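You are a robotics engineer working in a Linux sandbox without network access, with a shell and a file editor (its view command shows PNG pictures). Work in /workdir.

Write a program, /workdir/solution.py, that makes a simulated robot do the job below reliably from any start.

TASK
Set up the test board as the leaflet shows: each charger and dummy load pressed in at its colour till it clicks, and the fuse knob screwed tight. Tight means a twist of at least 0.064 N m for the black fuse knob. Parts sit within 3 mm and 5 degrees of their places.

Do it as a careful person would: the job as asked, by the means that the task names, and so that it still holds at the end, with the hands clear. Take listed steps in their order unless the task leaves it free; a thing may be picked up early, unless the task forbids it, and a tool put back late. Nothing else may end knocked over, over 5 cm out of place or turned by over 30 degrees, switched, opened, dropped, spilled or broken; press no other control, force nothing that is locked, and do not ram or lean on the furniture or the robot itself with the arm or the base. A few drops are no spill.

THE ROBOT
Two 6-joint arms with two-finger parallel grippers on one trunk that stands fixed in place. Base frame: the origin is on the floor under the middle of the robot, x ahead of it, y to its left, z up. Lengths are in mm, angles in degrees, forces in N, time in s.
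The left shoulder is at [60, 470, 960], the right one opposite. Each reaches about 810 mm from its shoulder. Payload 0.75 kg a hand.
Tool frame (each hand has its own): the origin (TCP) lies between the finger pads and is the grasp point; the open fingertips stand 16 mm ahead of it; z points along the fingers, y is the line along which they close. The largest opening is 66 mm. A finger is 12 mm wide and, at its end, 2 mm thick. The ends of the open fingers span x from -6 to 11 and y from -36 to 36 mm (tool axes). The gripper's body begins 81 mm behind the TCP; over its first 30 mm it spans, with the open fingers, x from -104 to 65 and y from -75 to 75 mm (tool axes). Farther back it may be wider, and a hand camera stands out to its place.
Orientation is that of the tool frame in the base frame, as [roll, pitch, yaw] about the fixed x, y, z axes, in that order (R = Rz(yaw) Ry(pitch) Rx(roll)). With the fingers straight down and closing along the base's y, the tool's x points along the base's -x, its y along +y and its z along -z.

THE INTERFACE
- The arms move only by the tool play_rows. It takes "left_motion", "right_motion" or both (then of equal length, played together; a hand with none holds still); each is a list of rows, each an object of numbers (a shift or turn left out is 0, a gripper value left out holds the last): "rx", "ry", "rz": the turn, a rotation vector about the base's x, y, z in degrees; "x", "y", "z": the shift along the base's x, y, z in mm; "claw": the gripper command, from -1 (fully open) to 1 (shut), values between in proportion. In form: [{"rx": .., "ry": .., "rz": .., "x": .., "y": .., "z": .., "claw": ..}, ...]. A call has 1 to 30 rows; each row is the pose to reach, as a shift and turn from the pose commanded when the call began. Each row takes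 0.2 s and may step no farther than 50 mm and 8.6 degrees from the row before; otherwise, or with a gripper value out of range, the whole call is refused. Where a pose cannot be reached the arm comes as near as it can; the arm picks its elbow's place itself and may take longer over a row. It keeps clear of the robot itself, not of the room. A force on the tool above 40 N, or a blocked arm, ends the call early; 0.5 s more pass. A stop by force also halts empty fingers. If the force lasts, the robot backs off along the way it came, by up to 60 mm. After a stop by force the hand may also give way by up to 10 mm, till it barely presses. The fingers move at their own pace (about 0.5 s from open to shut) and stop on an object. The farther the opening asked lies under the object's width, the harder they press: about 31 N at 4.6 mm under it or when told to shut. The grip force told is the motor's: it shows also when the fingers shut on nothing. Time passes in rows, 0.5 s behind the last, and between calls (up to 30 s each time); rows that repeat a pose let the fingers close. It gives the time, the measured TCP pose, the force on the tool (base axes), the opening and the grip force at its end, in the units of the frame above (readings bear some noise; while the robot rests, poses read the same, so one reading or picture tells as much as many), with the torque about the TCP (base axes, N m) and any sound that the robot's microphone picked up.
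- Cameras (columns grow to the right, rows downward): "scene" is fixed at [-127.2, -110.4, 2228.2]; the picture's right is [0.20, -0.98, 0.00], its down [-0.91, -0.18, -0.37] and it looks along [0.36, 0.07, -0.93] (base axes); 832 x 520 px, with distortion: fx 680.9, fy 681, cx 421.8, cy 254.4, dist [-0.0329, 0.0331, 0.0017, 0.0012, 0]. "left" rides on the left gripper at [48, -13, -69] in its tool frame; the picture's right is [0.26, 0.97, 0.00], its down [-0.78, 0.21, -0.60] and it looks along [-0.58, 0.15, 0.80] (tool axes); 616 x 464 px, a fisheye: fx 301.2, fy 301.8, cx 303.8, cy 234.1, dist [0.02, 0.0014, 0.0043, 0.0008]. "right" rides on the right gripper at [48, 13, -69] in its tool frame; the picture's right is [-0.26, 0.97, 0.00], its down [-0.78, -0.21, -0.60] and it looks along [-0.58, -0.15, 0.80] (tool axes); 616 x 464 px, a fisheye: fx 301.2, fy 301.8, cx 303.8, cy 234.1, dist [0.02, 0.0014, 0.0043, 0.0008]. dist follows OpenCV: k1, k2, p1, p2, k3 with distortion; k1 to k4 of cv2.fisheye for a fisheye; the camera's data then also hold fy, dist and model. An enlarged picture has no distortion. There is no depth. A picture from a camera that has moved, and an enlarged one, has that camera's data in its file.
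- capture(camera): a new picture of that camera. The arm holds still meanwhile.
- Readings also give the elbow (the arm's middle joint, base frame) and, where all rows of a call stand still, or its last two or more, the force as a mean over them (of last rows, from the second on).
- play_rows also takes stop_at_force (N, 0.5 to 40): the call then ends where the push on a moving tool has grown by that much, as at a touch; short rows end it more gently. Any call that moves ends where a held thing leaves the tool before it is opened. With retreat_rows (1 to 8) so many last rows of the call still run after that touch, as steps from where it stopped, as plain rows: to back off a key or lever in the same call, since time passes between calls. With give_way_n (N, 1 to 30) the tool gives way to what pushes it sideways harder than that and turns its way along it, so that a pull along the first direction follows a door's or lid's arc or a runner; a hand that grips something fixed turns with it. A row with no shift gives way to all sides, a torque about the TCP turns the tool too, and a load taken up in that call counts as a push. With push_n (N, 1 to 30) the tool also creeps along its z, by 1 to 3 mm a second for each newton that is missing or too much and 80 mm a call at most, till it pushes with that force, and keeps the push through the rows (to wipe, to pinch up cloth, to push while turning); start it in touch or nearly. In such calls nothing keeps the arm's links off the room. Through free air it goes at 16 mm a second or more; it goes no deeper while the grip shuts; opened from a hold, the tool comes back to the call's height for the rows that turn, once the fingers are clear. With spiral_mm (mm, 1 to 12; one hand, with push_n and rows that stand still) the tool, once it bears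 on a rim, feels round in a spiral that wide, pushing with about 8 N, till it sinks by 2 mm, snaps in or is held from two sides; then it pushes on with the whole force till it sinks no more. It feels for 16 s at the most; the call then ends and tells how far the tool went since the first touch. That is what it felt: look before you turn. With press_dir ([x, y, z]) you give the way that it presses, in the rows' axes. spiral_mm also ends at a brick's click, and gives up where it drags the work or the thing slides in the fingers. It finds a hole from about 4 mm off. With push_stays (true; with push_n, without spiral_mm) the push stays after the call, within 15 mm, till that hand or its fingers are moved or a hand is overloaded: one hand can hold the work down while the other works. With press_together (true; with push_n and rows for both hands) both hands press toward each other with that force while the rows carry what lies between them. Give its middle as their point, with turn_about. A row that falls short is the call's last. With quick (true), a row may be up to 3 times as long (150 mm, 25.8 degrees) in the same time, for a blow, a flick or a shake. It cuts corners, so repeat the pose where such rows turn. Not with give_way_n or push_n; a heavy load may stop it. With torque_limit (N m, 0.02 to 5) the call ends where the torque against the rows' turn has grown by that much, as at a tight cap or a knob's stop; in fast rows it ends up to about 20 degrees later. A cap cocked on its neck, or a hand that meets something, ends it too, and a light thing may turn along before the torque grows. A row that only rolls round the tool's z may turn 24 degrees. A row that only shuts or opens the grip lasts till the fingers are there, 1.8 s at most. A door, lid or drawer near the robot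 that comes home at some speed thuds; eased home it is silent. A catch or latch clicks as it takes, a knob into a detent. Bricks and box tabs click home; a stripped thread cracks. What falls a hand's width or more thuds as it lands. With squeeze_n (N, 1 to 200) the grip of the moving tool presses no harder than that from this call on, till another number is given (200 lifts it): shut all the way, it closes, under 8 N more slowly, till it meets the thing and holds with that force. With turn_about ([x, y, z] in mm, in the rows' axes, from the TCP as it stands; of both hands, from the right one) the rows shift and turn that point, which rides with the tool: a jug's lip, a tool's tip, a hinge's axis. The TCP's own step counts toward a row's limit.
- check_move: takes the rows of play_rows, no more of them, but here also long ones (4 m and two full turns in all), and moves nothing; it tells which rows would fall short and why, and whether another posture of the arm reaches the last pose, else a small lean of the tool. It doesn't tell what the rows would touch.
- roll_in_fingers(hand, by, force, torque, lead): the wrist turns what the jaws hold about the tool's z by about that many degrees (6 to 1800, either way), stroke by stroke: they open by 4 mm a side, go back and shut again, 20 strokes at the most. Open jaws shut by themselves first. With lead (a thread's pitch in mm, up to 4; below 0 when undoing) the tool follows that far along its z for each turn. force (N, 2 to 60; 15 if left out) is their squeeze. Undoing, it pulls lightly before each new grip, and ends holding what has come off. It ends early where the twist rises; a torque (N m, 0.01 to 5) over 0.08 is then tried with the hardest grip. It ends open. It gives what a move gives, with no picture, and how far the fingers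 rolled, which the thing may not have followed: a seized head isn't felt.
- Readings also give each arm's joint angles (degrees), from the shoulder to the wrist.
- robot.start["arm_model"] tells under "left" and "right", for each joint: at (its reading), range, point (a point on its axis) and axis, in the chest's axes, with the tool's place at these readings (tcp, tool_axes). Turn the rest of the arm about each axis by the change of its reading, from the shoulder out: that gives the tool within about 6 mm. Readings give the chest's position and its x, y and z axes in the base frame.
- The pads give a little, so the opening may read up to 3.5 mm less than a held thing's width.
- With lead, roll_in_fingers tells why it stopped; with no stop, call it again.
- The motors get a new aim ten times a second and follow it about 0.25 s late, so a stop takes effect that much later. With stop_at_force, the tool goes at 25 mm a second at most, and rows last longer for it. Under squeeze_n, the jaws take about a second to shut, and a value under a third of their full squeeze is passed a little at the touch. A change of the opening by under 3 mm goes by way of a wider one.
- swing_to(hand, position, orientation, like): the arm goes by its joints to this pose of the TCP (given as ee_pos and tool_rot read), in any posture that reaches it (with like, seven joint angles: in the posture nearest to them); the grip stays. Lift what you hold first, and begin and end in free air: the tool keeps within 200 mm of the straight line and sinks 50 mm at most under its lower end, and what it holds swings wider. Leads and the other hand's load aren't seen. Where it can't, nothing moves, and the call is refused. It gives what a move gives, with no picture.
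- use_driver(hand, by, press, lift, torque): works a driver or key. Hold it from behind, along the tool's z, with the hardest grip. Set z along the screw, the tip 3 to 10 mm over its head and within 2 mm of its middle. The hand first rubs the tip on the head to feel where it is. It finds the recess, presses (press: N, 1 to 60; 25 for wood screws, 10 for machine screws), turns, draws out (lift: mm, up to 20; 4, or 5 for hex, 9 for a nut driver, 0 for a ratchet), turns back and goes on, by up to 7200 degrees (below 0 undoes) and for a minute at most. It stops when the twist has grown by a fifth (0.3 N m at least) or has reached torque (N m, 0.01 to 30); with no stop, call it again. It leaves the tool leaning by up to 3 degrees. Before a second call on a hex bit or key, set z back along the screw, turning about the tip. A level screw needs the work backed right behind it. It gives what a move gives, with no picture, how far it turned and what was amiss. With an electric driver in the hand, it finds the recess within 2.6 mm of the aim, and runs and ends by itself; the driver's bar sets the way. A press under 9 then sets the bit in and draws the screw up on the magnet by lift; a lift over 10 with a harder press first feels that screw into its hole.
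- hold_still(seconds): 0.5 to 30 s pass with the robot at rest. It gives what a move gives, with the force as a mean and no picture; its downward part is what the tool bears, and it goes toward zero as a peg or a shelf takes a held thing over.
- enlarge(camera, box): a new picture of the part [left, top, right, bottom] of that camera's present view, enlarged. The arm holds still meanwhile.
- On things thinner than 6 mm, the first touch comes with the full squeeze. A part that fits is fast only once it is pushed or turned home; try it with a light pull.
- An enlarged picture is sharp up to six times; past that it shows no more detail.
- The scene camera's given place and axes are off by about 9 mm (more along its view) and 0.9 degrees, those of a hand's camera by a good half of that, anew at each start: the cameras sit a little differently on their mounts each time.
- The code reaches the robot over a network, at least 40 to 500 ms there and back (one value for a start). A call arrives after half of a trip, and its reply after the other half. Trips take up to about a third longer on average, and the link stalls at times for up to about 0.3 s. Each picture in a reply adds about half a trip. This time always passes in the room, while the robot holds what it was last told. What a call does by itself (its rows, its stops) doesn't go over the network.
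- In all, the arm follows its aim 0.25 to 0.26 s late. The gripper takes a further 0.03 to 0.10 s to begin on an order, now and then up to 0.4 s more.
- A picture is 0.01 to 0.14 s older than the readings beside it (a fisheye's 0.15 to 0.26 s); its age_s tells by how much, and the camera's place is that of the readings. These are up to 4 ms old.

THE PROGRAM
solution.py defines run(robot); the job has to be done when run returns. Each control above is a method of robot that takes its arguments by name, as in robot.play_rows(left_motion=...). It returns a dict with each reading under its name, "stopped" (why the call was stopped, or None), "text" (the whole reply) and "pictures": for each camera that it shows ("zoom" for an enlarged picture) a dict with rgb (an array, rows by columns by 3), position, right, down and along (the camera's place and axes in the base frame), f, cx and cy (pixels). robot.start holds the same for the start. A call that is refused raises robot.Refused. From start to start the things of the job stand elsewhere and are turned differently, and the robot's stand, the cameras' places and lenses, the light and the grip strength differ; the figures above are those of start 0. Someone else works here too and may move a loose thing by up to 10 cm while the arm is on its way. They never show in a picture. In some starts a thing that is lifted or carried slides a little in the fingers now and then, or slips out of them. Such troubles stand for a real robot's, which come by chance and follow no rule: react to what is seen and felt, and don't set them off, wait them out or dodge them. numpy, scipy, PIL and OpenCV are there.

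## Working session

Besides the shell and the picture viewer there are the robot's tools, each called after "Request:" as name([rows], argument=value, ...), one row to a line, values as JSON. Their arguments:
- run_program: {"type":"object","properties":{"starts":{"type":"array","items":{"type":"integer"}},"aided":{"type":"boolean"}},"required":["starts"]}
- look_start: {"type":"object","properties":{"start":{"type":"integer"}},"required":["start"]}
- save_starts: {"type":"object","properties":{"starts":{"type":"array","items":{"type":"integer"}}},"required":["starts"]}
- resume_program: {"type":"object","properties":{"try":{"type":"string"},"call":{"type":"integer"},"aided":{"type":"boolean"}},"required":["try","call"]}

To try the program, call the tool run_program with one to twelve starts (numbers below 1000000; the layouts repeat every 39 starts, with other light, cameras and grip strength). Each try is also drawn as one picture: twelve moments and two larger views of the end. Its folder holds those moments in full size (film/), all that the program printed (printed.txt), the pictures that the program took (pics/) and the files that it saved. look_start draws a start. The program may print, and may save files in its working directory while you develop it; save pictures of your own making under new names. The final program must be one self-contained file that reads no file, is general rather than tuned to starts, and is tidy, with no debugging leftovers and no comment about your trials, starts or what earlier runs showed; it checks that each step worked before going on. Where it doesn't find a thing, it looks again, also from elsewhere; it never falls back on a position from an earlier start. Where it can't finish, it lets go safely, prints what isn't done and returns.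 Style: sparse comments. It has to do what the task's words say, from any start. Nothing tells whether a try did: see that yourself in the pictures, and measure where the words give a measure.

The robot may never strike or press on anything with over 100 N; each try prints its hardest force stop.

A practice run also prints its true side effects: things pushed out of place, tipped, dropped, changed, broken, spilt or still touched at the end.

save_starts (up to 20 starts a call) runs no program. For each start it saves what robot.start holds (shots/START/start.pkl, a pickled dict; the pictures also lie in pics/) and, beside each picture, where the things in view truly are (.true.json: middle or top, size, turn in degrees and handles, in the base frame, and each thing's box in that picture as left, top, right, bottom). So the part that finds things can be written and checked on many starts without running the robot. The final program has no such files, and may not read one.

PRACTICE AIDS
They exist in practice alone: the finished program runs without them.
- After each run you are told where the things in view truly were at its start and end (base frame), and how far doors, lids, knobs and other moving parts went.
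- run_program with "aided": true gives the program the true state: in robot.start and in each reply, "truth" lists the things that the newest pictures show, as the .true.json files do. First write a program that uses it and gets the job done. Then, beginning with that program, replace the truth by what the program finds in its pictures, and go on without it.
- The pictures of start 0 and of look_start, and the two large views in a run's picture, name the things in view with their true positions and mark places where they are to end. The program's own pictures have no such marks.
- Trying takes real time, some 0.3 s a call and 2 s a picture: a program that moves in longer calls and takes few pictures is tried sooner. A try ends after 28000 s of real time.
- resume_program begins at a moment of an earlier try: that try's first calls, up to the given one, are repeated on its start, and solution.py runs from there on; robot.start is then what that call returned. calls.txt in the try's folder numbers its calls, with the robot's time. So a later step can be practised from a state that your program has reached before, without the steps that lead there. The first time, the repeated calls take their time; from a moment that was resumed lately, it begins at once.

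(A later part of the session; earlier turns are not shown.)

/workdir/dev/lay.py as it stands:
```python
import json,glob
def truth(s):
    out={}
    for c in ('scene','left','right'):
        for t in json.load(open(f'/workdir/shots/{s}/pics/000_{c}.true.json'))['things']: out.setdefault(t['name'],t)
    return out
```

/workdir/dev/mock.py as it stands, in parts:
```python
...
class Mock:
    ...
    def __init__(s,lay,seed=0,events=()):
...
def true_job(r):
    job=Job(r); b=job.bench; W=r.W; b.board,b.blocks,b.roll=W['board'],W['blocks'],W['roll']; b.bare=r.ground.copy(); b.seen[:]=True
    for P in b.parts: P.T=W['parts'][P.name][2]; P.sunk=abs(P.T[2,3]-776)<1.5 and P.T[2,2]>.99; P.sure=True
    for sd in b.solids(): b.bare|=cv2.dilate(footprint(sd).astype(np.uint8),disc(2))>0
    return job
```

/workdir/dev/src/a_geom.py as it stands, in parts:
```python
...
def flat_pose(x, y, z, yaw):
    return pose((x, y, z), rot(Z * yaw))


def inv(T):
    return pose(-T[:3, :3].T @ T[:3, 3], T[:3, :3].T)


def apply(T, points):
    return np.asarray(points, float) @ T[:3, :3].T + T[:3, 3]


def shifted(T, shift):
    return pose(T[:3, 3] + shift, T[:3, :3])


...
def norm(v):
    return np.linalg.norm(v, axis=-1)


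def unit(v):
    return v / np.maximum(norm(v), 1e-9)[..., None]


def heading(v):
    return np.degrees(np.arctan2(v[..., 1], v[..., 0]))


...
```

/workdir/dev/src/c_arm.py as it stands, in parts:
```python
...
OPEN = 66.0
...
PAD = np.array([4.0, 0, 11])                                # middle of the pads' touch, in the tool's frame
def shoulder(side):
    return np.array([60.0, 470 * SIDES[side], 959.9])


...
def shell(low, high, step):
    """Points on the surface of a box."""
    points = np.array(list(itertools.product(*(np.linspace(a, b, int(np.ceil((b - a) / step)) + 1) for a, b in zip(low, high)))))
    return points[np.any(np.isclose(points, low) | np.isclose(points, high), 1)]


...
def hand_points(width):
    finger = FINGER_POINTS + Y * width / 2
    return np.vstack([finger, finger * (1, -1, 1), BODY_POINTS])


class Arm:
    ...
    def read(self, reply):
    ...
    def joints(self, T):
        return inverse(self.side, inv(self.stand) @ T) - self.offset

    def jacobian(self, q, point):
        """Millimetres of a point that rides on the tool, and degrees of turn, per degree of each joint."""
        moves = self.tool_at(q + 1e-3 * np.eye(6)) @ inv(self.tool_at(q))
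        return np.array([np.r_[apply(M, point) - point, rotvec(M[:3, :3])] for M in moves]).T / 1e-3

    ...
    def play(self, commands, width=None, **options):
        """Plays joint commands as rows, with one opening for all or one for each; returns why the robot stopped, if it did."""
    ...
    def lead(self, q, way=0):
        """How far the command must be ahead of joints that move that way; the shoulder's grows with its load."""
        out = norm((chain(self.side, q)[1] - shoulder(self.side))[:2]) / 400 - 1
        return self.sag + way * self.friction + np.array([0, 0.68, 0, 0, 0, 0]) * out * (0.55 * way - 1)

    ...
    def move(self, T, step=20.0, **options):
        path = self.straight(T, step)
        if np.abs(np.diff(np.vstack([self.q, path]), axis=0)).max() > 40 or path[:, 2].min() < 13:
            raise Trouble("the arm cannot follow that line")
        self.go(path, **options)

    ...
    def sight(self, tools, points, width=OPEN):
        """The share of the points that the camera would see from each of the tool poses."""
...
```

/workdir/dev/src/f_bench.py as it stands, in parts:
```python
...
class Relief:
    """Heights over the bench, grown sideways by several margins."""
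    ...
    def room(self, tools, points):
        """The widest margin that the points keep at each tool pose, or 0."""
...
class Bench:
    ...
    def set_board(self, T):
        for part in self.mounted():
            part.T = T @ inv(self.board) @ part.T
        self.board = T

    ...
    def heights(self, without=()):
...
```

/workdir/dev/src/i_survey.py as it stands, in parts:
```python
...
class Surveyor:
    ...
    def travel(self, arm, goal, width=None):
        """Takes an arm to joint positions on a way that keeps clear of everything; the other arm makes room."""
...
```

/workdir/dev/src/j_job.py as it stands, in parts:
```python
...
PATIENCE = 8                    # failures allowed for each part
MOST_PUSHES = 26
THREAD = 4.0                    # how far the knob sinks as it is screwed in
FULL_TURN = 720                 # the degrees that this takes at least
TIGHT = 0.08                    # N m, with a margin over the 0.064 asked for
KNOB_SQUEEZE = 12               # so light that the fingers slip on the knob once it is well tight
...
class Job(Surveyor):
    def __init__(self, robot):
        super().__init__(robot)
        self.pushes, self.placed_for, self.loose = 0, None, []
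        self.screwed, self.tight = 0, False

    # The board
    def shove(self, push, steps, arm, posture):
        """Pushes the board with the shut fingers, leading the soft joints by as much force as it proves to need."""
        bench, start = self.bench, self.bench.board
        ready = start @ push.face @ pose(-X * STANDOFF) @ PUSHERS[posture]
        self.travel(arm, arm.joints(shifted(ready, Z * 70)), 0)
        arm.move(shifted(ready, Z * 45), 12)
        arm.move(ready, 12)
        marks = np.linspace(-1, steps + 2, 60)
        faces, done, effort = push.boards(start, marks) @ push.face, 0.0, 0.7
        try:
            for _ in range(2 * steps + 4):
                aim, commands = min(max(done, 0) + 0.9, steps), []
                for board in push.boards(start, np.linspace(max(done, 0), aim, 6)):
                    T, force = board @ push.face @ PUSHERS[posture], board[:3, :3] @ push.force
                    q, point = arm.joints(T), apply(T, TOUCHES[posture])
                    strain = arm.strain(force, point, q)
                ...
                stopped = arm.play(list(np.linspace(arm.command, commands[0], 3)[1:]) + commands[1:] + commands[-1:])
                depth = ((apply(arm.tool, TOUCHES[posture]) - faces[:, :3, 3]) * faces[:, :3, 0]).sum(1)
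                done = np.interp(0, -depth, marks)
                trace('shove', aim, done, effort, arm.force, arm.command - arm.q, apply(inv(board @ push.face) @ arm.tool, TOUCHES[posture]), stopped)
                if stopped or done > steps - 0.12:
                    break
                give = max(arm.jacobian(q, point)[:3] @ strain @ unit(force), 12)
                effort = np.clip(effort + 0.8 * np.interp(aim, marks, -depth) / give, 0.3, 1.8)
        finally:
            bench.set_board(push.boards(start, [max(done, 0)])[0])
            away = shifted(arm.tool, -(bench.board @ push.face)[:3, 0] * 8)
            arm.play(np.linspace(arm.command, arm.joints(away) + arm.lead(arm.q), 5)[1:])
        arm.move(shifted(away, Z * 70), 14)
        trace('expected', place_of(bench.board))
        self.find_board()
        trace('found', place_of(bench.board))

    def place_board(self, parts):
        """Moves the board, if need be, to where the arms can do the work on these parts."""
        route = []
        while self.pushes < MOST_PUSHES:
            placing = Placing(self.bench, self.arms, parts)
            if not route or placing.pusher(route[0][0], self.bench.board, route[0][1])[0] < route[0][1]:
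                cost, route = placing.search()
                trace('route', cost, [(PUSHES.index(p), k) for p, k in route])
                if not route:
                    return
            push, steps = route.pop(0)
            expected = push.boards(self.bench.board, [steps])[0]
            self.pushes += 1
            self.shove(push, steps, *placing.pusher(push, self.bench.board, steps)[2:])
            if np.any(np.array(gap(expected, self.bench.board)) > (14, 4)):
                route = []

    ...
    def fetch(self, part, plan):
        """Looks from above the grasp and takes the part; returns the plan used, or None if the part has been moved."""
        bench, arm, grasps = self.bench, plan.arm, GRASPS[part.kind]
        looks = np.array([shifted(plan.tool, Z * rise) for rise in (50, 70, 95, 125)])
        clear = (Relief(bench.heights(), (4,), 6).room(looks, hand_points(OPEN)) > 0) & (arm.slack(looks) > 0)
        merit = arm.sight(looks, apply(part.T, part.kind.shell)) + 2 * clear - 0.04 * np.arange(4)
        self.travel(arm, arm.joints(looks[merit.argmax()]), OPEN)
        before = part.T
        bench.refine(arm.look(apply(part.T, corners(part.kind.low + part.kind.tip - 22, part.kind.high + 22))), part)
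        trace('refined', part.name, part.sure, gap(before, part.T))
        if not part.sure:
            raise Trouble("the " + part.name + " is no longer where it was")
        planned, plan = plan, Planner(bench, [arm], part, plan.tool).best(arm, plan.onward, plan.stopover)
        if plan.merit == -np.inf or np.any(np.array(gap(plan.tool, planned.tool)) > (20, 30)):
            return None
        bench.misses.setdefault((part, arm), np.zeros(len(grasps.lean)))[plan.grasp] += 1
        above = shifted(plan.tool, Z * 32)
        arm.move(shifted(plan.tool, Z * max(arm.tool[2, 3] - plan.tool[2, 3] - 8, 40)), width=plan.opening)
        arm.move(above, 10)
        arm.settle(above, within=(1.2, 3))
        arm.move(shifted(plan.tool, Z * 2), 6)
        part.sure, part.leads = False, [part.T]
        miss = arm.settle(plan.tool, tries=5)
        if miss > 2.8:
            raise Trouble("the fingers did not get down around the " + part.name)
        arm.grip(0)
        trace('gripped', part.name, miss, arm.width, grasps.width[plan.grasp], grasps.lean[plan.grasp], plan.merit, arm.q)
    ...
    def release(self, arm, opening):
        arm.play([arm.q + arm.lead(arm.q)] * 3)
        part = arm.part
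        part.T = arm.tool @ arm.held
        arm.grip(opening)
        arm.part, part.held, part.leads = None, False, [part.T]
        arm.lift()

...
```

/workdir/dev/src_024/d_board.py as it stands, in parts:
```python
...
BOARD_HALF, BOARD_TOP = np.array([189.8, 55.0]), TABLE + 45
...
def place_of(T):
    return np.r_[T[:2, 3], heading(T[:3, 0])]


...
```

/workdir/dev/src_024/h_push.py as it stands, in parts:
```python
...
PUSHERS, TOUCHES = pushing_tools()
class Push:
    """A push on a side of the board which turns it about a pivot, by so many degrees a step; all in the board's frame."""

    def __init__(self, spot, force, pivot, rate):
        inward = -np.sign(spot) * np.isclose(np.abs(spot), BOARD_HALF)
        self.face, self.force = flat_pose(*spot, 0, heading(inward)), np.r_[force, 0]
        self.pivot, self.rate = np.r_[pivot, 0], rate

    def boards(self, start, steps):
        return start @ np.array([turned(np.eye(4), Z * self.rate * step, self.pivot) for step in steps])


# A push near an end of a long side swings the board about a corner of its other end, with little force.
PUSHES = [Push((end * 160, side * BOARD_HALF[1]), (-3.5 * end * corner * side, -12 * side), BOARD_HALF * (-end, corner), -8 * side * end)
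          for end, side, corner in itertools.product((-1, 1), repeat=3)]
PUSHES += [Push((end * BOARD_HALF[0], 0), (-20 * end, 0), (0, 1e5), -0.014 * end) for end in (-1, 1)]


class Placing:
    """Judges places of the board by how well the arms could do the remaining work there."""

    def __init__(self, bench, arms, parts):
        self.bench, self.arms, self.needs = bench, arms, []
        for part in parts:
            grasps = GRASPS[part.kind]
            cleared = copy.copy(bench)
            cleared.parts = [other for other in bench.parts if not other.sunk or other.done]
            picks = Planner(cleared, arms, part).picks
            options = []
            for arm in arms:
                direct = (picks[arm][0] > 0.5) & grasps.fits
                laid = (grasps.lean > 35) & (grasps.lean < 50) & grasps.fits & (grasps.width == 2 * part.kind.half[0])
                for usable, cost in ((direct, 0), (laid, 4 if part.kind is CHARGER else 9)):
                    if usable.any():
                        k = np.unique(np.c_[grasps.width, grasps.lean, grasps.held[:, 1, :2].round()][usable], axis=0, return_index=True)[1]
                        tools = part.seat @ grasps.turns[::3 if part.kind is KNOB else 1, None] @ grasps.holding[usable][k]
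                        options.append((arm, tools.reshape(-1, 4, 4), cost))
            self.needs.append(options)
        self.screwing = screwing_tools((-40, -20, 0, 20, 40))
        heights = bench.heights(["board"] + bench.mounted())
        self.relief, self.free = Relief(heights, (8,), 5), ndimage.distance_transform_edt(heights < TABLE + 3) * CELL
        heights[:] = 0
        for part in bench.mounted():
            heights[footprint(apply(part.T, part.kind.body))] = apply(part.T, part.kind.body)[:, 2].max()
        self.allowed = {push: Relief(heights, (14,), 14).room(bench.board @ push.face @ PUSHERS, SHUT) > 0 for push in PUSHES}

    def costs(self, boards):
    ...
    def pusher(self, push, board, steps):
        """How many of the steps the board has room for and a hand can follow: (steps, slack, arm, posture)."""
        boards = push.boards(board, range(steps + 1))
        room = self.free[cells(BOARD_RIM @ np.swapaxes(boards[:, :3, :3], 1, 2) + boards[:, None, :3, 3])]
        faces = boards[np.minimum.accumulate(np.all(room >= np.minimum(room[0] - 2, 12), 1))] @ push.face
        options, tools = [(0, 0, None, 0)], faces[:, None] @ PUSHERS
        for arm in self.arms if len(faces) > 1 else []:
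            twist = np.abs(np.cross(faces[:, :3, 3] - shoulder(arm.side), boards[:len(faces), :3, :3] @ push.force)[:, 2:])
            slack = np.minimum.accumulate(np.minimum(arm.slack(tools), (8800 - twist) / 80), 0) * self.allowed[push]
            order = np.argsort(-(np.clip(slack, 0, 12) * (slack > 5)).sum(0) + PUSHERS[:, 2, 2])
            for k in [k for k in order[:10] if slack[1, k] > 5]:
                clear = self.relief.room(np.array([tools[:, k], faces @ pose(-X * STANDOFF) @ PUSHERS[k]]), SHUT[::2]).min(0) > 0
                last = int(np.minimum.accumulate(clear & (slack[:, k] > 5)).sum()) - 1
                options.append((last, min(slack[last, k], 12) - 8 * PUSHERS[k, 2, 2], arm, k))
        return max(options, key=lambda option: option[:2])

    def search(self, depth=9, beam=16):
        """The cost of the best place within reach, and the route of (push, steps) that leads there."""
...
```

```bash
cd /workdir; cat dev/picsheet.py; python3 dev/picsheet.py runs/027_start85 1055 1073 1078 1094 1129 1147 1233 1280 1330; ls runs/027_start85 | head -60
```

```text
# picsheet.py RUN t1 t2 ... : the zoom pictures taken nearest to these robot times
import sys,cv2,numpy as np,glob
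d=sys.argv[1]; ims=[]
times=[float(l.split()[1]) for l in open(d+'/calls.txt') if 'enlarge' in l]
files=sorted(glob.glob(d+'/pics/*_zoom.png'),key=lambda f:int(f.split('/')[-1].split('_')[0]))
for n in sys.argv[2:]:
    k=int(np.argmin(np.abs(np.array(times)-float(n))))
    im=cv2.imread(files[k]); s=410/max(im.shape); im=cv2.resize(im,None,fx=s,fy=s,interpolation=cv2.INTER_AREA)
    out=np.zeros((410,410,3),np.uint8); out[:im.shape[0],:im.shape[1]]=im; cv2.putText(out,n,(5,20),0,0.7,(255,0,255),2); ims.append(out)
while len(ims)%3 and len(ims)>3: ims.append(0*ims[0])
cv2.imwrite('/workdir/v/a.png',np.vstack([np.hstack(ims[i:i+3]) for i in range(0,len(ims),3)]))
calls.txt
film
film.png
job1045.pkl
job1060.pkl
job1073.pkl
job1084.pkl
job1124.pkl
job1135.pkl
job1147.pkl
job1157.pkl
job1167.pkl
job1178.pkl
job1189.pkl
job1200.pkl
job121.pkl
job1218.pkl
job1228.pkl
job1258.pkl
job1269.pkl
job1325.pkl
job1330.pkl
job1375.pkl
job1381.pkl
job1484.pkl
job793.pkl
job842.pkl
job898.pkl
job973.pkl
pics
printed.txt
solution.py
trace.txt
views.pkl
```

View /workdir/v/a.png

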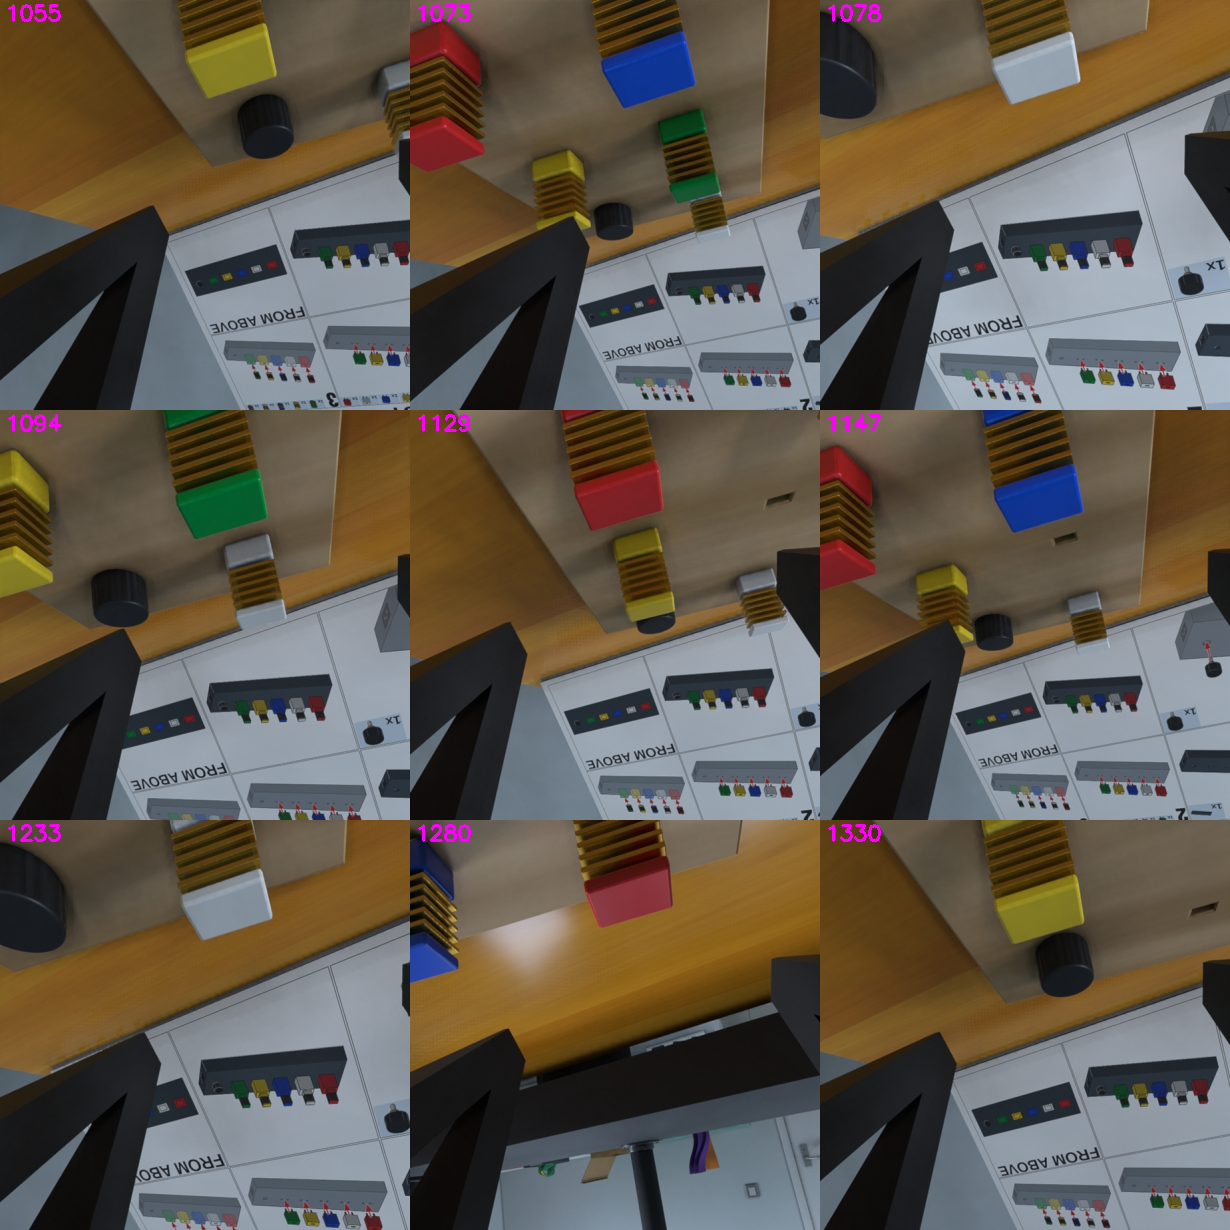

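```bash
cd /workdir; awk '$2>1404 && $2<1422' runs/027_start85/calls.txt | cut -c1-400; cat dev/mock.py
```

```text
658 1404.9 s play_rows
659 1405.0 s enlarge
660 1407.7 s play_rows
661 1408.8 s play_rows
662 1409.9 s play_rows
663 1411.2 s play_rows
664 1412.2 s play_rows
665 1413.7 s play_rows
666 1414.8 s play_rows
667 1416.1 s play_rows
668 1417.5 s play_rows
669 1419.8 s play_rows
exec(open('/workdir/dev/lay.py').read())
PAINT=dict(bench=(150,98,22),block=(150,125,100),grey=(60,75,95),white=(170,190,212),red=(170,30,36),green=(20,130,55),blue=(20,60,200),yellow=(170,155,22),black=(24,28,33),metal=(190,200,210),fin=(120,90,30),wall=(100,115,135))
def layout(s):
    t=truth(s); out={}
    for k in range(s,1000,39):
        if k!=s and glob.glob(f'/workdir/shots/{k}'): t={**truth(k),**t}
    if 'blue dummy load' not in t: t['blue dummy load']=dict(t['green dummy load'],centre=list(np.array(t['green dummy load']['centre'])+np.array(t['red dummy load']['centre'])-t['yellow dummy load']['centre']))
    b=t['test board']; out['board']=board_pose((*b['centre'][:2],b['yaw']))
    yaw=t['green dummy load']['yaw']; g,y=np.array(t['green dummy load']['centre']),np.array(t['yellow dummy load']['centre'])
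    out['blocks']=[flat_pose(*((g+y)/2)[:2],776,yaw)]
    cb=t['charger block']; out['blocks'].append(flat_pose(*cb['centre'][:2],776,cb['yaw']))
    sh=np.array(t['charger block']['centre'][:2])
    out['roll']=flat_pose(*t['packing tape roll']['centre'][:2],798,0) if 'packing tape roll' in t else None
    out['parts']={}
    for n,o in t.items():
        K=CHARGER if n.endswith(' charger') else LOAD if 'dummy' in n else KNOB if 'knob' in n else None
        if K is None: continue
        R=rot(Z*o['yaw']); c=np.array(o['centre'],float)
        if o['tilt']:
            R=R@(rot(Y*o['tilt']) if abs(c[2]-768)<1.5 and K is CHARGER else rot(X*o['tilt']*(1 if o['tilt']!=90 or (s+len(n))%2 else -1)))
        out['parts'][n.split()[0]+' '+K.name]=[K,n.split()[0],pose(c-R@(Z*(K.height-K.stem)/2),R)]
    return out
def ground_of(s,W):
    import os; f=f'/workdir/dev/cache_g{s}.npy'
    if os.path.exists(f): return np.load(f)
    st=pickle.load(open(f'/workdir/shots/{s}/start.pkl','rb')); v=View(st['pictures']['scene']); B=W['board']
    fit=fit_board(v,B,True,sigma=(40,40,10,.7,.7,10))
    if fit.share>.6 and gap(fit.T,B)[0]<45: v.T=B@inv(fit.T)@v.T
    m=v.material('bench').astype(np.uint8)
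    for P in [apply(B,BOARD_BOX)]+[apply(T,BLOCK_BOX) for T in W['blocks']]+[apply(T,K.hull) for K,c,T in W['parts'].values()]: m|=cv2.dilate(v.mask(P),disc(4))
    g=sample(m,v.project(GRID))>0; x,y=GRID[...,0],GRID[...,1]
    g=cv2.morphologyEx(g.astype(np.uint8),cv2.MORPH_CLOSE,disc(3))>0
    left=W['blocks'][1][1,3]; ys=GRID[0,:,1][g[(x[:,0]>260)&(x[:,0]<700)].mean(0)>.25]; lo=max(ys.min(),-660); hi=min(max(ys.max(),600),lo+1200)
    front=250 if W['blocks'][1][0,3]>590 else 200
    back=np.array([GRID[np.nonzero(g[:,j])[0].max(),0,0] if g[:,j].any() else 0 for j in range(g.shape[1])]); back=np.maximum(ndimage.median_filter(back,15),610)
    g=(x>front)&(x<back)&(y>lo)&(y<hi); np.save(f,g); return g
class Refused(Exception): pass
class Mock:
    Refused=Refused
    def __init__(s,lay,seed=0,events=()):
        s.rng=np.random.default_rng(seed+lay); s.W=layout(lay); s.ground=ground_of(lay,s.W); s.lay=lay
        st=pickle.load(open(f'/workdir/shots/{lay}/start.pkl','rb')); s.start=st; s.q={}; s.cmd={}; s.w={}; s.off={}; s.cam={}; s.hold={}; s.time=0; s.calls=0; s.pics=0; s.snapped=set(); s.turn=0; s.hits=[]; s.events=dict(events); s.squeeze=200; s.carried=0
        for side in SIDES:
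            R=Rotation.from_euler('xyz',st[side+'_tool_rot'],degrees=True).as_matrix(); T=pose(st[side+'_ee_pos'],R)
            s.q[side]=inverse(side,T); s.cmd[side]=s.q[side].copy(); s.w[side]=66.; s.hold[side]=None
            s.off[side]=s.rng.normal(size=6)*(1.5,.2,.2,2,2,2); s.cam[side]=(inv(T)@View(st['pictures'][side]).T,pose(s.rng.normal(size=3)*3,rot(s.rng.normal(size=3)*.2)))
        s.heard=[]; s.twist=0
        back=~s.ground&(GRID[...,0]>600)&(GRID[...,1]<600); d=ndimage.distance_transform_edt(back)*CELL; s.tops=back*(750+np.where(GRID[...,1]<0,np.minimum(1.7*d,250),np.maximum(90*(d>4),np.minimum(1.2*d,200))))
    def tool(s,side): return forward(side,s.q[side]+s.off[side])
    def reply(s,stopped=None):
        s.calls+=1; r=dict(stopped=stopped,time_s=s.time,text=('heard: '+' '.join(s.heard)) if s.heard else '',pictures={}); s.heard=[]
        for side in SIDES:
            T=forward(side,s.q[side]); r[side+'_ee_pos']=T[:3,3].round(1).tolist(); r[side+'_tool_rot']=Rotation.from_matrix(T[:3,:3]).as_euler('xyz',degrees=True).round(1).tolist()
            r[side+'_ft_force']=[0,0,0]; r[side+'_ft_torque']=[0,0,s.twist]; r[side+'_gripper_width']=s.w[side]-(1 if s.hold[side] else 0); r[side+'_grip_force']=0
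        return r
    def swing_to(s,hand,position,orientation,like=None):
        s.cmd[hand]=s.q[hand].copy(); return s.reply()
    def hold_still(s,seconds): return s.reply()
    def seat(s,name):
        K,c,T=s.W['parts'][name]; B=s.W['board']
        return B@pose(FUSE if K is KNOB else SOCKETS[c]+Z*44*(K is LOAD))
    def check(s,side):
        s.tool_now=s.tool(side)
        if s.tool_now[2,3]>1010: return
        pts=apply(s.tool_now,np.vstack([(FINGER_POINTS+Y*s.w[side]/2)*(1,k,1) for k in(1,-1)]+[BODY_POINTS*(.94,.94,1)])); h=s.hold[side]
        if h: K,c,T=s.W['parts'][h[0]]; pts=np.vstack([pts,apply(T,shell(K.low+1.5,K.high-1.5,9))])
        if pts[:,2].min()<750: s.hits.append('table')
        if (pts[:,2]<s.tops[cells(pts)]).any(): s.hits.append('clutter')
        things=[(n,T,K.low*(.75 if K is KNOB else 1),K.high*((.75,.75,1) if K is KNOB else 1)) for n,(K,c,T) in s.W['parts'].items() if not h or n!=h[0]]+[('block',T,*BLOCK_BOX[[0,-1]]) for T in s.W['blocks']]
        if s.w[side]>3 or h: things.append(('board',s.W['board'],*BOARD_BOX[[0,-1]]))
        for n,T,lo,hi in things:
            if norm(T[:3,3]-s.tool_now[:3,3])>(300 if n in('block','board') else 170): continue
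            p=apply(inv(T),pts)
            if np.all((p>lo+.7)&(p<hi-.7),1).any(): s.hits.append(n)
    def drop(s,side,scatter=0):
        name=s.hold[side][0]; s.hold[side]=None; K,c,T=s.W['parts'][name]
        if scatter:
            for _ in range(500):
                p=T[:2,3]+s.rng.normal(size=2)*(scatter+_); t=Bench(); t.board,t.blocks,t.roll=s.W['board'],s.W['blocks'],s.W['roll']
                for P in t.parts: P.T=s.W['parts'][P.name][2] if P.name!=name else None
                t.bare=s.ground
                if Relief(t.heights(),(44,)).room(pose((*p,755)),np.zeros((1,3))): break
            R=rot(Z*s.rng.uniform(0,360))@rot(X*90); s.W['parts'][name][2]=pose(np.r_[p,750+K.half[1]]-R@K.middle,R)
        elif gap(T,s.seat(name))[0]>8: s.W['parts'][name][2]=shifted(T,Z*(750-apply(T,K.hull)[:,2].min()))
    def step(s,side,cmd,claw):
        old=s.q[side]; s.cmd[side]=cmd; out=norm((chain(side,cmd)[1]-shoulder(side))[:2])/400-1
        aim=cmd+np.array([0,.68*out+.5,.3,0,0,0]); f=FRICTION*(1,1+.6*out,1,1,1,1); q=np.clip(old,aim-f,aim+f); q=q+(q!=old)*s.rng.normal(size=6)*.03
        s.q[side]=q; h=s.hold[side]
        if h:
            K,c,T0=s.W['parts'][h[0]]; T=s.tool(side)@h[1]; S=s.seat(h[0]); e=inv(S)@T; inside=K.stem-(inv(S)@T0)[2,3]>2 and norm((inv(S)@T0)[:2,3])<3
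            if K is KNOB and inside and abs(q[5]-old[5])>2:
                s.turn+=q[5]-old[5]; s.twist=.15 if s.turn>735 else .01; s.turn=min(s.turn,736); s.W['parts'][h[0]][2]=shifted(S,Z*4*(1-s.turn/736)); h[1]=inv(s.tool(side))@s.W['parts'][h[0]][2]
            else:
                if norm(e[:2,3])<20 and e[2,3]<K.stem:
                    p0,p1=apply(inv(S)@T0,K.tip),apply(e,K.tip); ok=inside or norm((p0+(p1-p0)*np.clip(p0[2]/max(p0[2]-p1[2],1e-6),0,1))[:2])<(2 if K is KNOB else 1.4); floor=(4*(1-s.turn/736) if K is KNOB else 0) if ok else K.stem
                    if ok and e[2,3]<-6 and K is not KNOB and h[0] not in s.snapped: s.snapped.add(h[0]); s.heard.append('snap')
                    if ok: yaw=heading(e[:3,0]); T=S@flat_pose(0,0,max(e[2,3],floor),yaw if K is KNOB else 180*round(yaw/180))
                    else: T=shifted(T,Z*(floor-e[2,3]))
                    s.q[side]=inverse(side,T@inv(h[1]))-s.off[side]
                s.W['parts'][h[0]][2]=T; s.carried+=1
                if s.events.get(s.carried)=='slip': s.drop(side,40); return 'the held thing has left the hand'
                if s.events.get(s.carried)=='slide': h[1]=turned(shifted(h[1],Z*2),Y*12,PAD)
        if claw is not None:
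            w=(1-claw)/2*66
            if h and w>s.w[side]+1: s.drop(side)
            elif h: w=s.w[side]
            elif w<s.w[side]:
                for n,(K,c,T) in s.W['parts'].items():
                    H=inv(s.tool(side))@T; p=apply(inv(H),PAD); k=np.abs(H[1,:3]).argmax()
                    if np.all((p>K.low-1)&(p<K.high+1)) and w<(K.high-K.low)[k]:
                        w=(K.high-K.low)[k]; y=unit(H[1,:3]*(1,1,0)) @ H[:3,:3].T if K is KNOB else H[:3,k]*np.sign(H[1,k]); H=turned(H,turn_onto(y,Y),PAD); H[1,3]-=apply(H,K.middle)[1]; s.hold[side]=[n,H]
            s.w[side]=w
        s.check(side)
    def play_rows(s,left_motion=None,right_motion=None,**o):
        M={k:m for k,m in (('left',left_motion),('right',right_motion)) if m}; T0={k:forward(k,s.cmd[k]) for k in M}; s.twist=0
        for i in range(len(left_motion or right_motion)):
            s.time+=.2
            for k,m in M.items():
                r=m[i]; T=pose(T0[k][:3,3]+(r['x'],r['y'],r['z']),rot([r['rx'],r['ry'],r['rz']])@T0[k][:3,:3]); d,a=gap(T,forward(k,s.cmd[k]))
                if d>50 or a>(24 if d<.01 else 8.6) or len(m)>30: raise Refused('row too long')
                stop=s.step(k,inverse(k,T),r.get('claw'))
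                if stop: return s.reply(stop)
        s.time+=.8; return s.reply()
    def enlarge(s,camera,box):
        s.pics+=1; lens=s.start['pictures'][camera]; l,t,r,b=box; k=min(616/(r-l),464/(b-t)); size=np.array([616,616]); l,r=(l+r)/2-max(r-l,b-t)/2,(l+r)/2+max(r-l,b-t)/2
        d=(np.array([l+r,t+b])/2-(lens['cx'],lens['cy']))/lens['f']; R=rot(np.degrees(np.r_[-d[1],d[0],0]))
        told=s.cam[camera][0]@pose(R=R); f=size[0]/2/np.tan((r-l)/2/lens['f'])
        def pic(T,rgb,m=1): return dict(rgb=rgb,f=f*m,cx=size[0]*m/2-.5,cy=size[1]*m/2-.5,position=T[:3,3],right=T[:3,0],down=T[:3,1],along=T[:3,2])
        v=View(pic(s.tool(camera)@s.cam[camera][1]@told,np.zeros((size[1]*2,size[0]*2,3),np.uint8),2)); im=s.render(v,camera)
        im=cv2.resize(im,tuple(size),interpolation=cv2.INTER_AREA); im=np.clip(cv2.GaussianBlur(im,(0,0),.6)+s.rng.normal(size=im.shape)*1.5,0,255).astype(np.uint8)
        out=s.reply(); out['pictures']['zoom']=pic(forward(camera,s.q[camera])@told,im); s.last=im; return out
    def render(s,v,side):
        u=np.stack(np.meshgrid(np.arange(0,v.size[0],2),np.arange(0,v.size[1],2)),-1); rays=np.dstack([(u-v.centre)/v.f,np.ones(u.shape[:2])])@v.T[:3,:3].T
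        p=v.eye+rays*((750-v.eye[2])/np.minimum(rays[...,2:],-1e-3)); im=np.where(s.ground[cells(p)][...,None],PAINT['bench'],PAINT['wall']).astype(np.uint8); im=cv2.resize(im,tuple(v.size))
        def poly(P,c,k=1):
            P=P[(P-v.eye)@v.T[:3,2]>3]
            if len(P)>2: cv2.fillConvexPoly(im,np.round(v.outline(P)*8).astype(np.int32),tuple(float(a*k) for a in PAINT[c]),shift=3)
        def box(T,lo,hi,c):
            C=corners(lo,hi); e=apply(inv(T),v.eye)
            for k in range(3):
                for b,sg in ((lo,-1),(hi,1)):
                    if (e[k]-b[k])*sg>0: poly(apply(T,C[C[:,k]==b[k]]),c,.72+.28*T[2,k]*sg+.08*T[0,k]*sg)
        def rod(T,foot,r,l,c):
            A=[apply(T,circle(np.array(foot)+Z*z,r,28)[:,:3]) for z in(0,l)]; poly(np.vstack(A),c,.7); e=apply(inv(T),v.eye)[2]-foot[2]
            if e>l or e<0: poly(A[int(e>l)],c)
        flat=lambda T,c,h,col:poly(apply(T,corners(c-(*h,0),c+(*h,0))),col); dot=lambda T,c,r,col:poly(apply(T,circle(c,r,20)[:,:3]),col)
        def board(B):
            box(B,*BOARD_BOX[[0,-1]],'grey'); dot(B,FUSE,15.8,'black')
            for c,k in SOCKETS.items(): flat(B,k-.11*Y,(24.26,20.3),'white'); flat(B,k-36.13*Y,(24.49,7.5),c); dot(B,k-9.5*X,3.15,'black'); dot(B,k+9.5*X,3.15,'black')
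        def part(K,c,T):
            e=apply(inv(T),v.eye); z=T[2,3]; sunk=T[2,2]>.95 and apply(T,K.tip)[2]<775 and z>772 or T[2,2]>.95 and gap(T,s.seat(c+' '+K.name))[0]<5
            def stem():
                if sunk: return
                if K is CHARGER: [rod(T,X*x+K.tip,2,19,'metal') for x in(-9.5,9.5)]
                elif K is LOAD: box(T,*K.stem_box[[0,-1]],'metal')
                else: rod(T,K.tip,2.5,11,'metal'); rod(T,-8*Z,5,8,'fin')
            if e[2]>0: stem()
            if K is KNOB: rod(T,Z*0,13,18,c)
            elif K is CHARGER:
                box(T,K.low,K.high,c)
                if e[2]>44: flat(T,Z*44,(6.6,3.3),'grey')
            else:
                L=[(0,12,c),(34,38,c)]+[(z-.7,z+.7,'fin') for z in range(15,32,4)]; box(T,np.array([-9,-5,12.]),np.array([9,5,34.]),'black')
                for a,b,col in sorted(L,key=lambda l:-abs(l[0]-e[2])): box(T,np.r_[-K.half,a],np.r_[K.half,b],col)
            if e[2]<=0: stem()
        items=[(0,lambda T=T:box(T,*BLOCK_BOX[[0,-1]],'block'),apply(T,BLOCK_BOX),T,BLOCK_BOX) for T in s.W['blocks']]+[(0,lambda:board(s.W['board']),None,s.W['board'],BOARD_BOX)]
        if s.W['roll'] is not None: R=s.W['roll']; items.append((0,lambda:(rod(R,-48*Z,60,48,'yellow'),dot(R,Z*0,38,'wall'),dot(R,-Z*20,25,'bench')),None,R,corners((-45,-45,-48),(45,45,0))))
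        ps=sorted(s.W['parts'].values(),key=lambda p:-norm(apply(p[2],p[0].middle)-v.eye)); under=lambda p:any(behind_box(apply(inv(T),v.eye),apply(inv(T)@p[2],p[0].body*(.9,.9,.8)+Z*3),*b[[0,-1]]).any() for _,_,_,T,b in items)
        for p in ps:
            if under(p): part(*p)
        for it in items: it[1]()
        for p in ps:
            if not under(p): part(*p)
        for k in(1,-1): poly(apply(s.tool(side),(FINGER_POINTS+Y*s.w[side]/2)*(1,k,1)),'black',1.3)
        return im
def true_job(r):
    job=Job(r); b=job.bench; W=r.W; b.board,b.blocks,b.roll=W['board'],W['blocks'],W['roll']; b.bare=r.ground.copy(); b.seen[:]=True
    for P in b.parts: P.T=W['parts'][P.name][2]; P.sunk=abs(P.T[2,3]-776)<1.5 and P.T[2,2]>.99; P.sure=True
    for sd in b.solids(): b.bare|=cv2.dilate(footprint(sd).astype(np.uint8),disc(2))>0
    return job
```

```bash
cd /workdir/dev; cp -r src src_027; python3 - <<'E'
import re
p='src/h_push.py'; s=open(p).read()
s=s.replace('''    def __init__(self, spot, force, pivot, rate):
        inward = -np.sign(spot) * np.isclose(np.abs(spot), BOARD_HALF)
        self.face, self.force = flat_pose(*spot, 0, heading(inward)), np.r_[force, 0]
        self.pivot, self.rate = np.r_[pivot, 0], rate
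''','''    def __init__(self, spot, force, pivot, rate):
        inward = -np.sign(spot) * np.isclose(np.abs(spot), BOARD_HALF)
        self.face, self.force = flat_pose(*spot, 0, heading(inward)), np.r_[inward * force, 0]
        self.pivot, self.rate = np.r_[pivot, 0], rate

    def twist(self, arm, boards):
        """The torque that the push asks of an arm's waist, in N m."""
        lever = (boards @ self.face)[..., :3, 3] - shoulder(arm.side)
        return np.abs(np.cross(lever, boards[..., :3, :3] @ self.force)[..., 2]) / 1000
''')
s=s.replace('''# A push near an end of a long side swings the board about a corner of its other end, with little force.
PUSHES = [Push((end * 160, side * BOARD_HALF[1]), (-3.5 * end * corner * side, -12 * side), BOARD_HALF * (-end, corner), -8 * side * end)
          for end, side, corner in itertools.product((-1, 1), repeat=3)]
PUSHES += [Push((end * BOARD_HALF[0], 0), (-20 * end, 0), (0, 1e5), -0.014 * end) for end in (-1, 1)]
''','''# A push on a long side swings the board about its far end; a push on an end slides it, but takes more force.
PUSHES = [Push((end * spot, side * BOARD_HALF[1]), force, (-end * pivot, 0), -8 * side * end)
          for end, side in itertools.product((-1, 1), repeat=2) for spot, force, pivot in ((165, 14.5, 175), (95, 17.2, 188))]
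PUSHES += [Push((end * BOARD_HALF[0], 0), 24, (0, 1e5), -0.014 * end) for end in (-1, 1)]
''')
s=s.replace('''    def __init__(self, bench, arms, parts):
        self.bench, self.arms, self.needs = bench, arms, []
''','''    def __init__(self, bench, arms, parts, strength):
        self.bench, self.arms, self.strength, self.needs = bench, arms, strength, []
''')
s=s.replace('''            twist = np.abs(np.cross(faces[:, :3, 3] - shoulder(arm.side), boards[:len(faces), :3, :3] @ push.force)[:, 2:])
            slack = np.minimum.accumulate(np.minimum(arm.slack(tools), (8800 - twist) / 80), 0) * self.allowed[push]
''','''            spare = 5 + 5 * (self.strength - push.twist(arm, boards[:len(faces), None]))
            slack = np.minimum.accumulate(np.minimum(arm.slack(tools), spare), 0) * self.allowed[push]
''')
open(p,'w').write(s)
p='src/j_job.py'; s=open(p).read()
a=s.index("        marks = np.linspace(-1, steps + 2, 60)"); b=s.index("        finally:\n            bench.set_board(push.boards")
s=s[:a]+'''        marks, touch = np.linspace(-1, steps + 2, 60), TOUCHES[posture]
        faces, done, effort, stride = push.boards(start, marks) @ push.face, 0.0, 0.85, 0.2
        lift = Z * 4 * (touch[2] > 10)
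        try:
            for _ in range(2 * steps + 6):
                aim = min(done + stride, steps + 0.05)
                boards = push.boards(start, np.linspace(done, aim, int(3 + 8 * (aim - done))))
                tools, commands = boards @ push.face @ PUSHERS[posture], []
                path = arm.joints(tools)
                for q, board, tool in zip(path, boards, tools):
                    force, point = board[:3, :3] @ push.force, apply(tool, touch)
                    strain = arm.strain(effort * force + lift, point, q)
                    commands.append(q + strain + arm.lead(q, np.clip(10 * unit(path[-1] - path[0]) + strain / 2, -1, 1)))
                ramp = np.linspace(arm.command, commands[0], int(np.abs(commands[0] - arm.command).max() / 1.5) + 2)[1:]
                stopped = arm.play(list(ramp) + commands[1:] + commands[-1:])
                depth = ((apply(arm.tool, touch) - faces[:, :3, 3]) * faces[:, :3, 0]).sum(1)
                before, done = done, max(np.interp(0, -depth, marks), 0)
                trace('shove', aim, done, effort, arm.force, arm.command - arm.q, apply(inv(boards[-1] @ push.face) @ arm.tool, touch), stopped)
                stalled = stopped or abs(arm.command[0] - arm.q[0]) > MOST_LAG
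                if stalled or done > steps - 0.12:
                    break
                give = max(arm.jacobian(q, point)[:3] @ arm.strain(force, point, q) @ unit(force), 14)
                effort = np.clip(effort + 0.9 * np.interp(aim, marks, -depth) / give, 0.3, 1.8)
                stride = 1.0 if done - before > 0.4 * (aim - before) else 0.2
            if stalled and done < steps / 2:
                self.strength = min(self.strength, max(0.96 * push.twist(arm, boards[0]), 0.85 * self.strength))
'''+s[b:]
s=s.replace("push.boards(start, [max(done, 0)])[0]","push.boards(start, [done])[0]")
s=s.replace("Placing(self.bench, self.arms, parts)","Placing(self.bench, self.arms, parts, self.strength)")
s=s.replace("        self.screwed, self.tight = 0, False\n","        self.screwed, self.tight, self.strength = 0, False, STRENGTH\n")
s=s.replace("MOST_PUSHES = 26\n","MOST_PUSHES = 26\nSTRENGTH = 9.6                  # N m that a waist can exert\nMOST_LAG = 7.9                  # degrees by which it may trail its command\n")
s=s.replace('''        arm.play([arm.q + arm.lead(arm.q)] * 3)
        part = arm.part
''','''        arm.play([arm.q + arm.lead(arm.q) + arm.strain(-Z * 3, apply(arm.tool, PAD))] * 3)
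        part = arm.part
''')
s=s.replace('''        looks = np.array([shifted(plan.tool, Z * rise) for rise in (50, 70, 95, 125)])
        clear = (Relief(bench.heights(), (4,), 6).room(looks, hand_points(OPEN)) > 0) & (arm.slack(looks) > 0)
        merit = arm.sight(looks, apply(part.T, part.kind.shell)) + 2 * clear - 0.04 * np.arange(4)
        self.travel(arm, arm.joints(looks[merit.argmax()]), OPEN)
''','''        back = plan.tool[:3, 2] * (-1, -1, 0)
        shifts = np.array([Z * rise + back * away for rise in (50, 70, 95, 125) for away in (0, 35, 70, 110)])
        looks = np.array([shifted(plan.tool, shift) for shift in shifts])
        clear = (Relief(bench.heights(), (4,), 6).room(looks, hand_points(OPEN)) > 0) & (arm.slack(looks) > 0)
        merit = arm.sight(looks, apply(part.T, shell(part.kind.low - 6, part.kind.high + 6, 8))) + 2 * clear - norm(shifts) / 600
        self.travel(arm, arm.joints(looks[merit.argmax()]), OPEN)
''')
s=s.replace('''        arm.move(shifted(plan.tool, Z * max(arm.tool[2, 3] - plan.tool[2, 3] - 8, 40)), width=plan.opening)
''','''        arm.move(shifted(plan.tool, Z * max(arm.tool[2, 3] - plan.tool[2, 3] - 4, 44)), width=plan.opening)
''')
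open(p,'w').write(s)
E
cat lib.py | head -30; cat t41.py | head -30
cat > t43.py <<'E'
exec(open('lib.py').read()); exec(open('mock.py').read())
import sys
def trace(*a): pass
S=float(sys.argv[1])
for s in map(int,sys.argv[2:]):
    r=Mock(s); job=true_job(r); t=time.time()
    P=Placing(job.bench,job.arms,job.bench.parts,S); c0=P.costs(job.bench.board[None])[0]; c,route=P.search(); B=job.bench.board; out=[]
    for p,k in route:
        o=P.pusher(p,B,k); out.append(f"{PUSHES.index(p)}x{k}{o[2].side[0]}{p.twist(o[2],p.boards(B,range(k+1))).max():.1f}{'' if TOUCHES[o[3]][2]>10 else 'f'}"); B=p.boards(B,[k])[0]
    print(s,place_of(job.bench.board).round(),f'{c0:.0f} -> {P.costs(B[None])[0]:.1f}',place_of(B).round(),' '.join(out),f'{time.time()-t:.0f}s',flush=True)
E
export OMP_NUM_THREADS=1; (python3 t43.py 9.6 $(seq 0 2 38) > /tmp/a.txt &  python3 t43.py 9.6 $(seq 1 2 38) > /tmp/b.txt; wait); sort -n /tmp/a.txt /tmp/b.txt
```

```text
import glob,pickle,json,time
for _f in sorted(glob.glob('/workdir/dev/src/*.py')): exec(compile(open(_f).read(),_f,'exec'))
exec(open('/workdir/dev/viz.py').read())
np.set_printoptions(precision=2,suppress=True,linewidth=200)
exec(open('lib.py').read()); exec(open('mock.py').read())
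import sys
for s in range(39):
    job=true_job(Mock(s)); b=job.bench; B=b.board; out=[]
    r=lambda p:[int(norm((apply(B,p)-shoulder(k))[:2])) for k in SIDES]
    for P in b.parts[:10]:
        p=Planner(b,job.arms,P); d=p.direct(); g=p.grasps
        ok=[(p.seats(a)>-99)&g.fits for a in job.arms]; laid=(g.lean>35)&(g.lean<50)&(g.width==2*P.kind.half[0])
        out.append('.' if d.merit>-99 else 's' if any((o&laid).any() for o in ok) else 'X')
        if P.kind is CHARGER and P.colour=='green':
            for Q in b.parts[:5]: Q.T=B@Q.seat; Q.done=True
    for Q in b.parts[:10]: Q.T=B@Q.seat; Q.done=True
    rel=Relief(b.heights([b.parts[-1]]),(4,),3); best=None
    for tilt in (0,10,18,25,32,40):
        w=0
        for a in job.arms:
            for roll in (0,180):
                R=tool_axes(np.arange(0,720,5.),tilt,roll); T=np.tile(np.eye(4),(len(R),1,1)); T[:,:3,:3]=R; T[:,:3,3]=apply(B,FUSE+Z*11)-R@np.array([4*(tilt>0),0,10])
                ok=(a.slack(T)>1.5)&(rel.room(T,hand_points(36))>0); lab=ndimage.label(ok)[0]
                w=max([w]+[5*(np.sum(lab==k)-1) for k in range(1,lab.max()+1)])
        if w>=35 and best is None: best=(tilt,w)
    print(s,place_of(B).round(),'fuse',r(FUSE),'red',r(SOCKETS['red']),'green',r(SOCKETS['green']),''.join(out[:5]),''.join(out[5:]),best,flush=True)
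0 [ 406.  100. -117.] 90 -> 8.0 [283.  45. -93.] 2x4l3.0f 6x1r6.3f 8x3l5.9f 5s
1 [552.  -7. -12.] 302 -> 291.1 [548. -59.   4.] 3x2l8.3 2s
2 [ 405.   38. -131.] 29 -> 4.3 [ 452.  -24. -155.] 1x3l4.2 2s
3 [524.  17. 157.] 71 -> 19.3 [533.  19. 149.] 5x3l8.8 6x2r4.2f 5x3l8.1 6x4r4.9 5x5l8.8 6x2r5.4f 6x4r4.2 7s
4 [618.  36.  16.] 404 -> 393.7 [638.  -8.  32.] 2x2l3.7 2s
5 [ 511.   68. -173.] 98 -> 38.2 [ 531.   11. -149.] 4x3l3.4 7x3r9.5 4x3l3.4 7x4r9.5 4x4l4.2 3s
6 [ 534.  -16. -160.] 105 -> 104.9 [ 534.  -16. -160.]  7s
7 [470. 137.  -1.] 119 -> 111.4 [484.  66.  23.] 2x3l3.6 8s
8 [414.  79. -28.] 110 -> 37.5 [432. 156.  12.] 5x2r5.8 5x1l9.1f 2x1l3.4f 5x1l7.7f 8s
9 [469.  61. 152.] 7 -> 6.6 [469.  61. 152.]  1s
10 [520. -13. -84.] 32 -> 9.2 [473. -25. -68.] 2x2l6.5f 4s
11 [518.  -5. -78.] 74 -> 12.7 [472. -22. -62.] 2x2l6.7f 5s
12 [ 460.   79. -174.] 24 -> 7.4 [478.  51. 162.] 4x1l2.8f 1x2l9.0 6x2r3.3 4s
13 [473.  -2. -70.] 22 -> 13.3 [449. -13. -62.] 3x1l8.8f 5s
14 [566.  -2.  68.] 109 -> 102.3 [544.   9.  60.] 0x1r7.1f 9s
15 [547.  21.  25.] 179 -> 179.3 [547.  21.  25.]  4s
16 [ 522.   20. -176.] 168 -> 105.1 [ 532.  -24. -160.] 7x2r6.9 4x4l5.4 2s
17 [ 504.  -15. -144.] 22 -> 21.7 [ 504.  -15. -144.]  6s
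18 [518. -14.  32.] 146 -> 145.6 [518. -14.  32.]  7s
19 [448.  23. 178.] 69 -> 9.6 [445.  -3. 170.] 1x1l9.6 3s
20 [512.   1.  12.] 206 -> 169.0 [518.  -7.  20.] 1x4r7.7 2x2l5.7f 2x4l4.5 1x5r9.0 2x4l5.2 8s
21 [568.  98. 164.] 279 -> 279.1 [568.  98. 164.]  1s
22 [ 449.   91. -175.] 23 -> 6.4 [446.  39. 169.] 1x2l9.6 3s
23 [521.  22.  28.] 145 -> 145.5 [521.  22.  28.]  8s
24 [ 445.  -26. -143.] 35 -> 10.4 [ 479.  -60. -127.] 4x2r6.1f 4s
25 [ 459.  -42. -149.] 5 -> 5.4 [ 459.  -42. -149.]  1s
26 [595.  68.  50.] 150 -> 150.5 [595.  68.  50.]  7s
27 [494.  92. 147.] 26 -> 12.7 [482.  71. 155.] 4x1l5.9 5s
28 [ 569.   16. -144.] 70 -> 33.9 [ 585.   -3. -136.] 4x1r7.8f 4s
29 [ 503.   34. -136.] 77 -> 23.5 [ 520.   14. -144.] 1x1l3.4 8s
30 [523.  -5. -87.] 31 -> 14.8 [ 407. -152.   -7.] 4x1r4.0 2x4l7.0f 2x5l7.0 8s
31 [475.  58. 177.] 96 -> 14.9 [ 498.  -43. -151.] 5x4l5.9 4s
32 [434.  -1.  37.] 112 -> 89.9 [421.  19.  29.] 0x1r6.0f 7s
33 [ 519.    2. -174.] 146 -> 104.4 [ 531.  -45. -158.] 4x2l3.5 5s
34 [503. -28. 173.] 76 -> 12.4 [527.  35. 149.] 5x3l7.0 6x2r5.4f 6x4r4.1 6s
35 [406.  -8. 145.] 31 -> 1.8 [434.  59. 169.] 2x3r6.3 1s
36 [464. -50. 148.] 35 -> 4.0 [ 422.  -72. -156.] 4x4l6.6 2x3r9.5 2s
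37 [461.  92. 164.] 37 -> 3.4 [ 461.  -12. -164.] 5x4l6.8f 1s
38 [502.  77. 159.] 81 -> 30.4 [532.  69. 143.] 4x4l5.6f 1x1l8.7 6x5r4.3 6s
```

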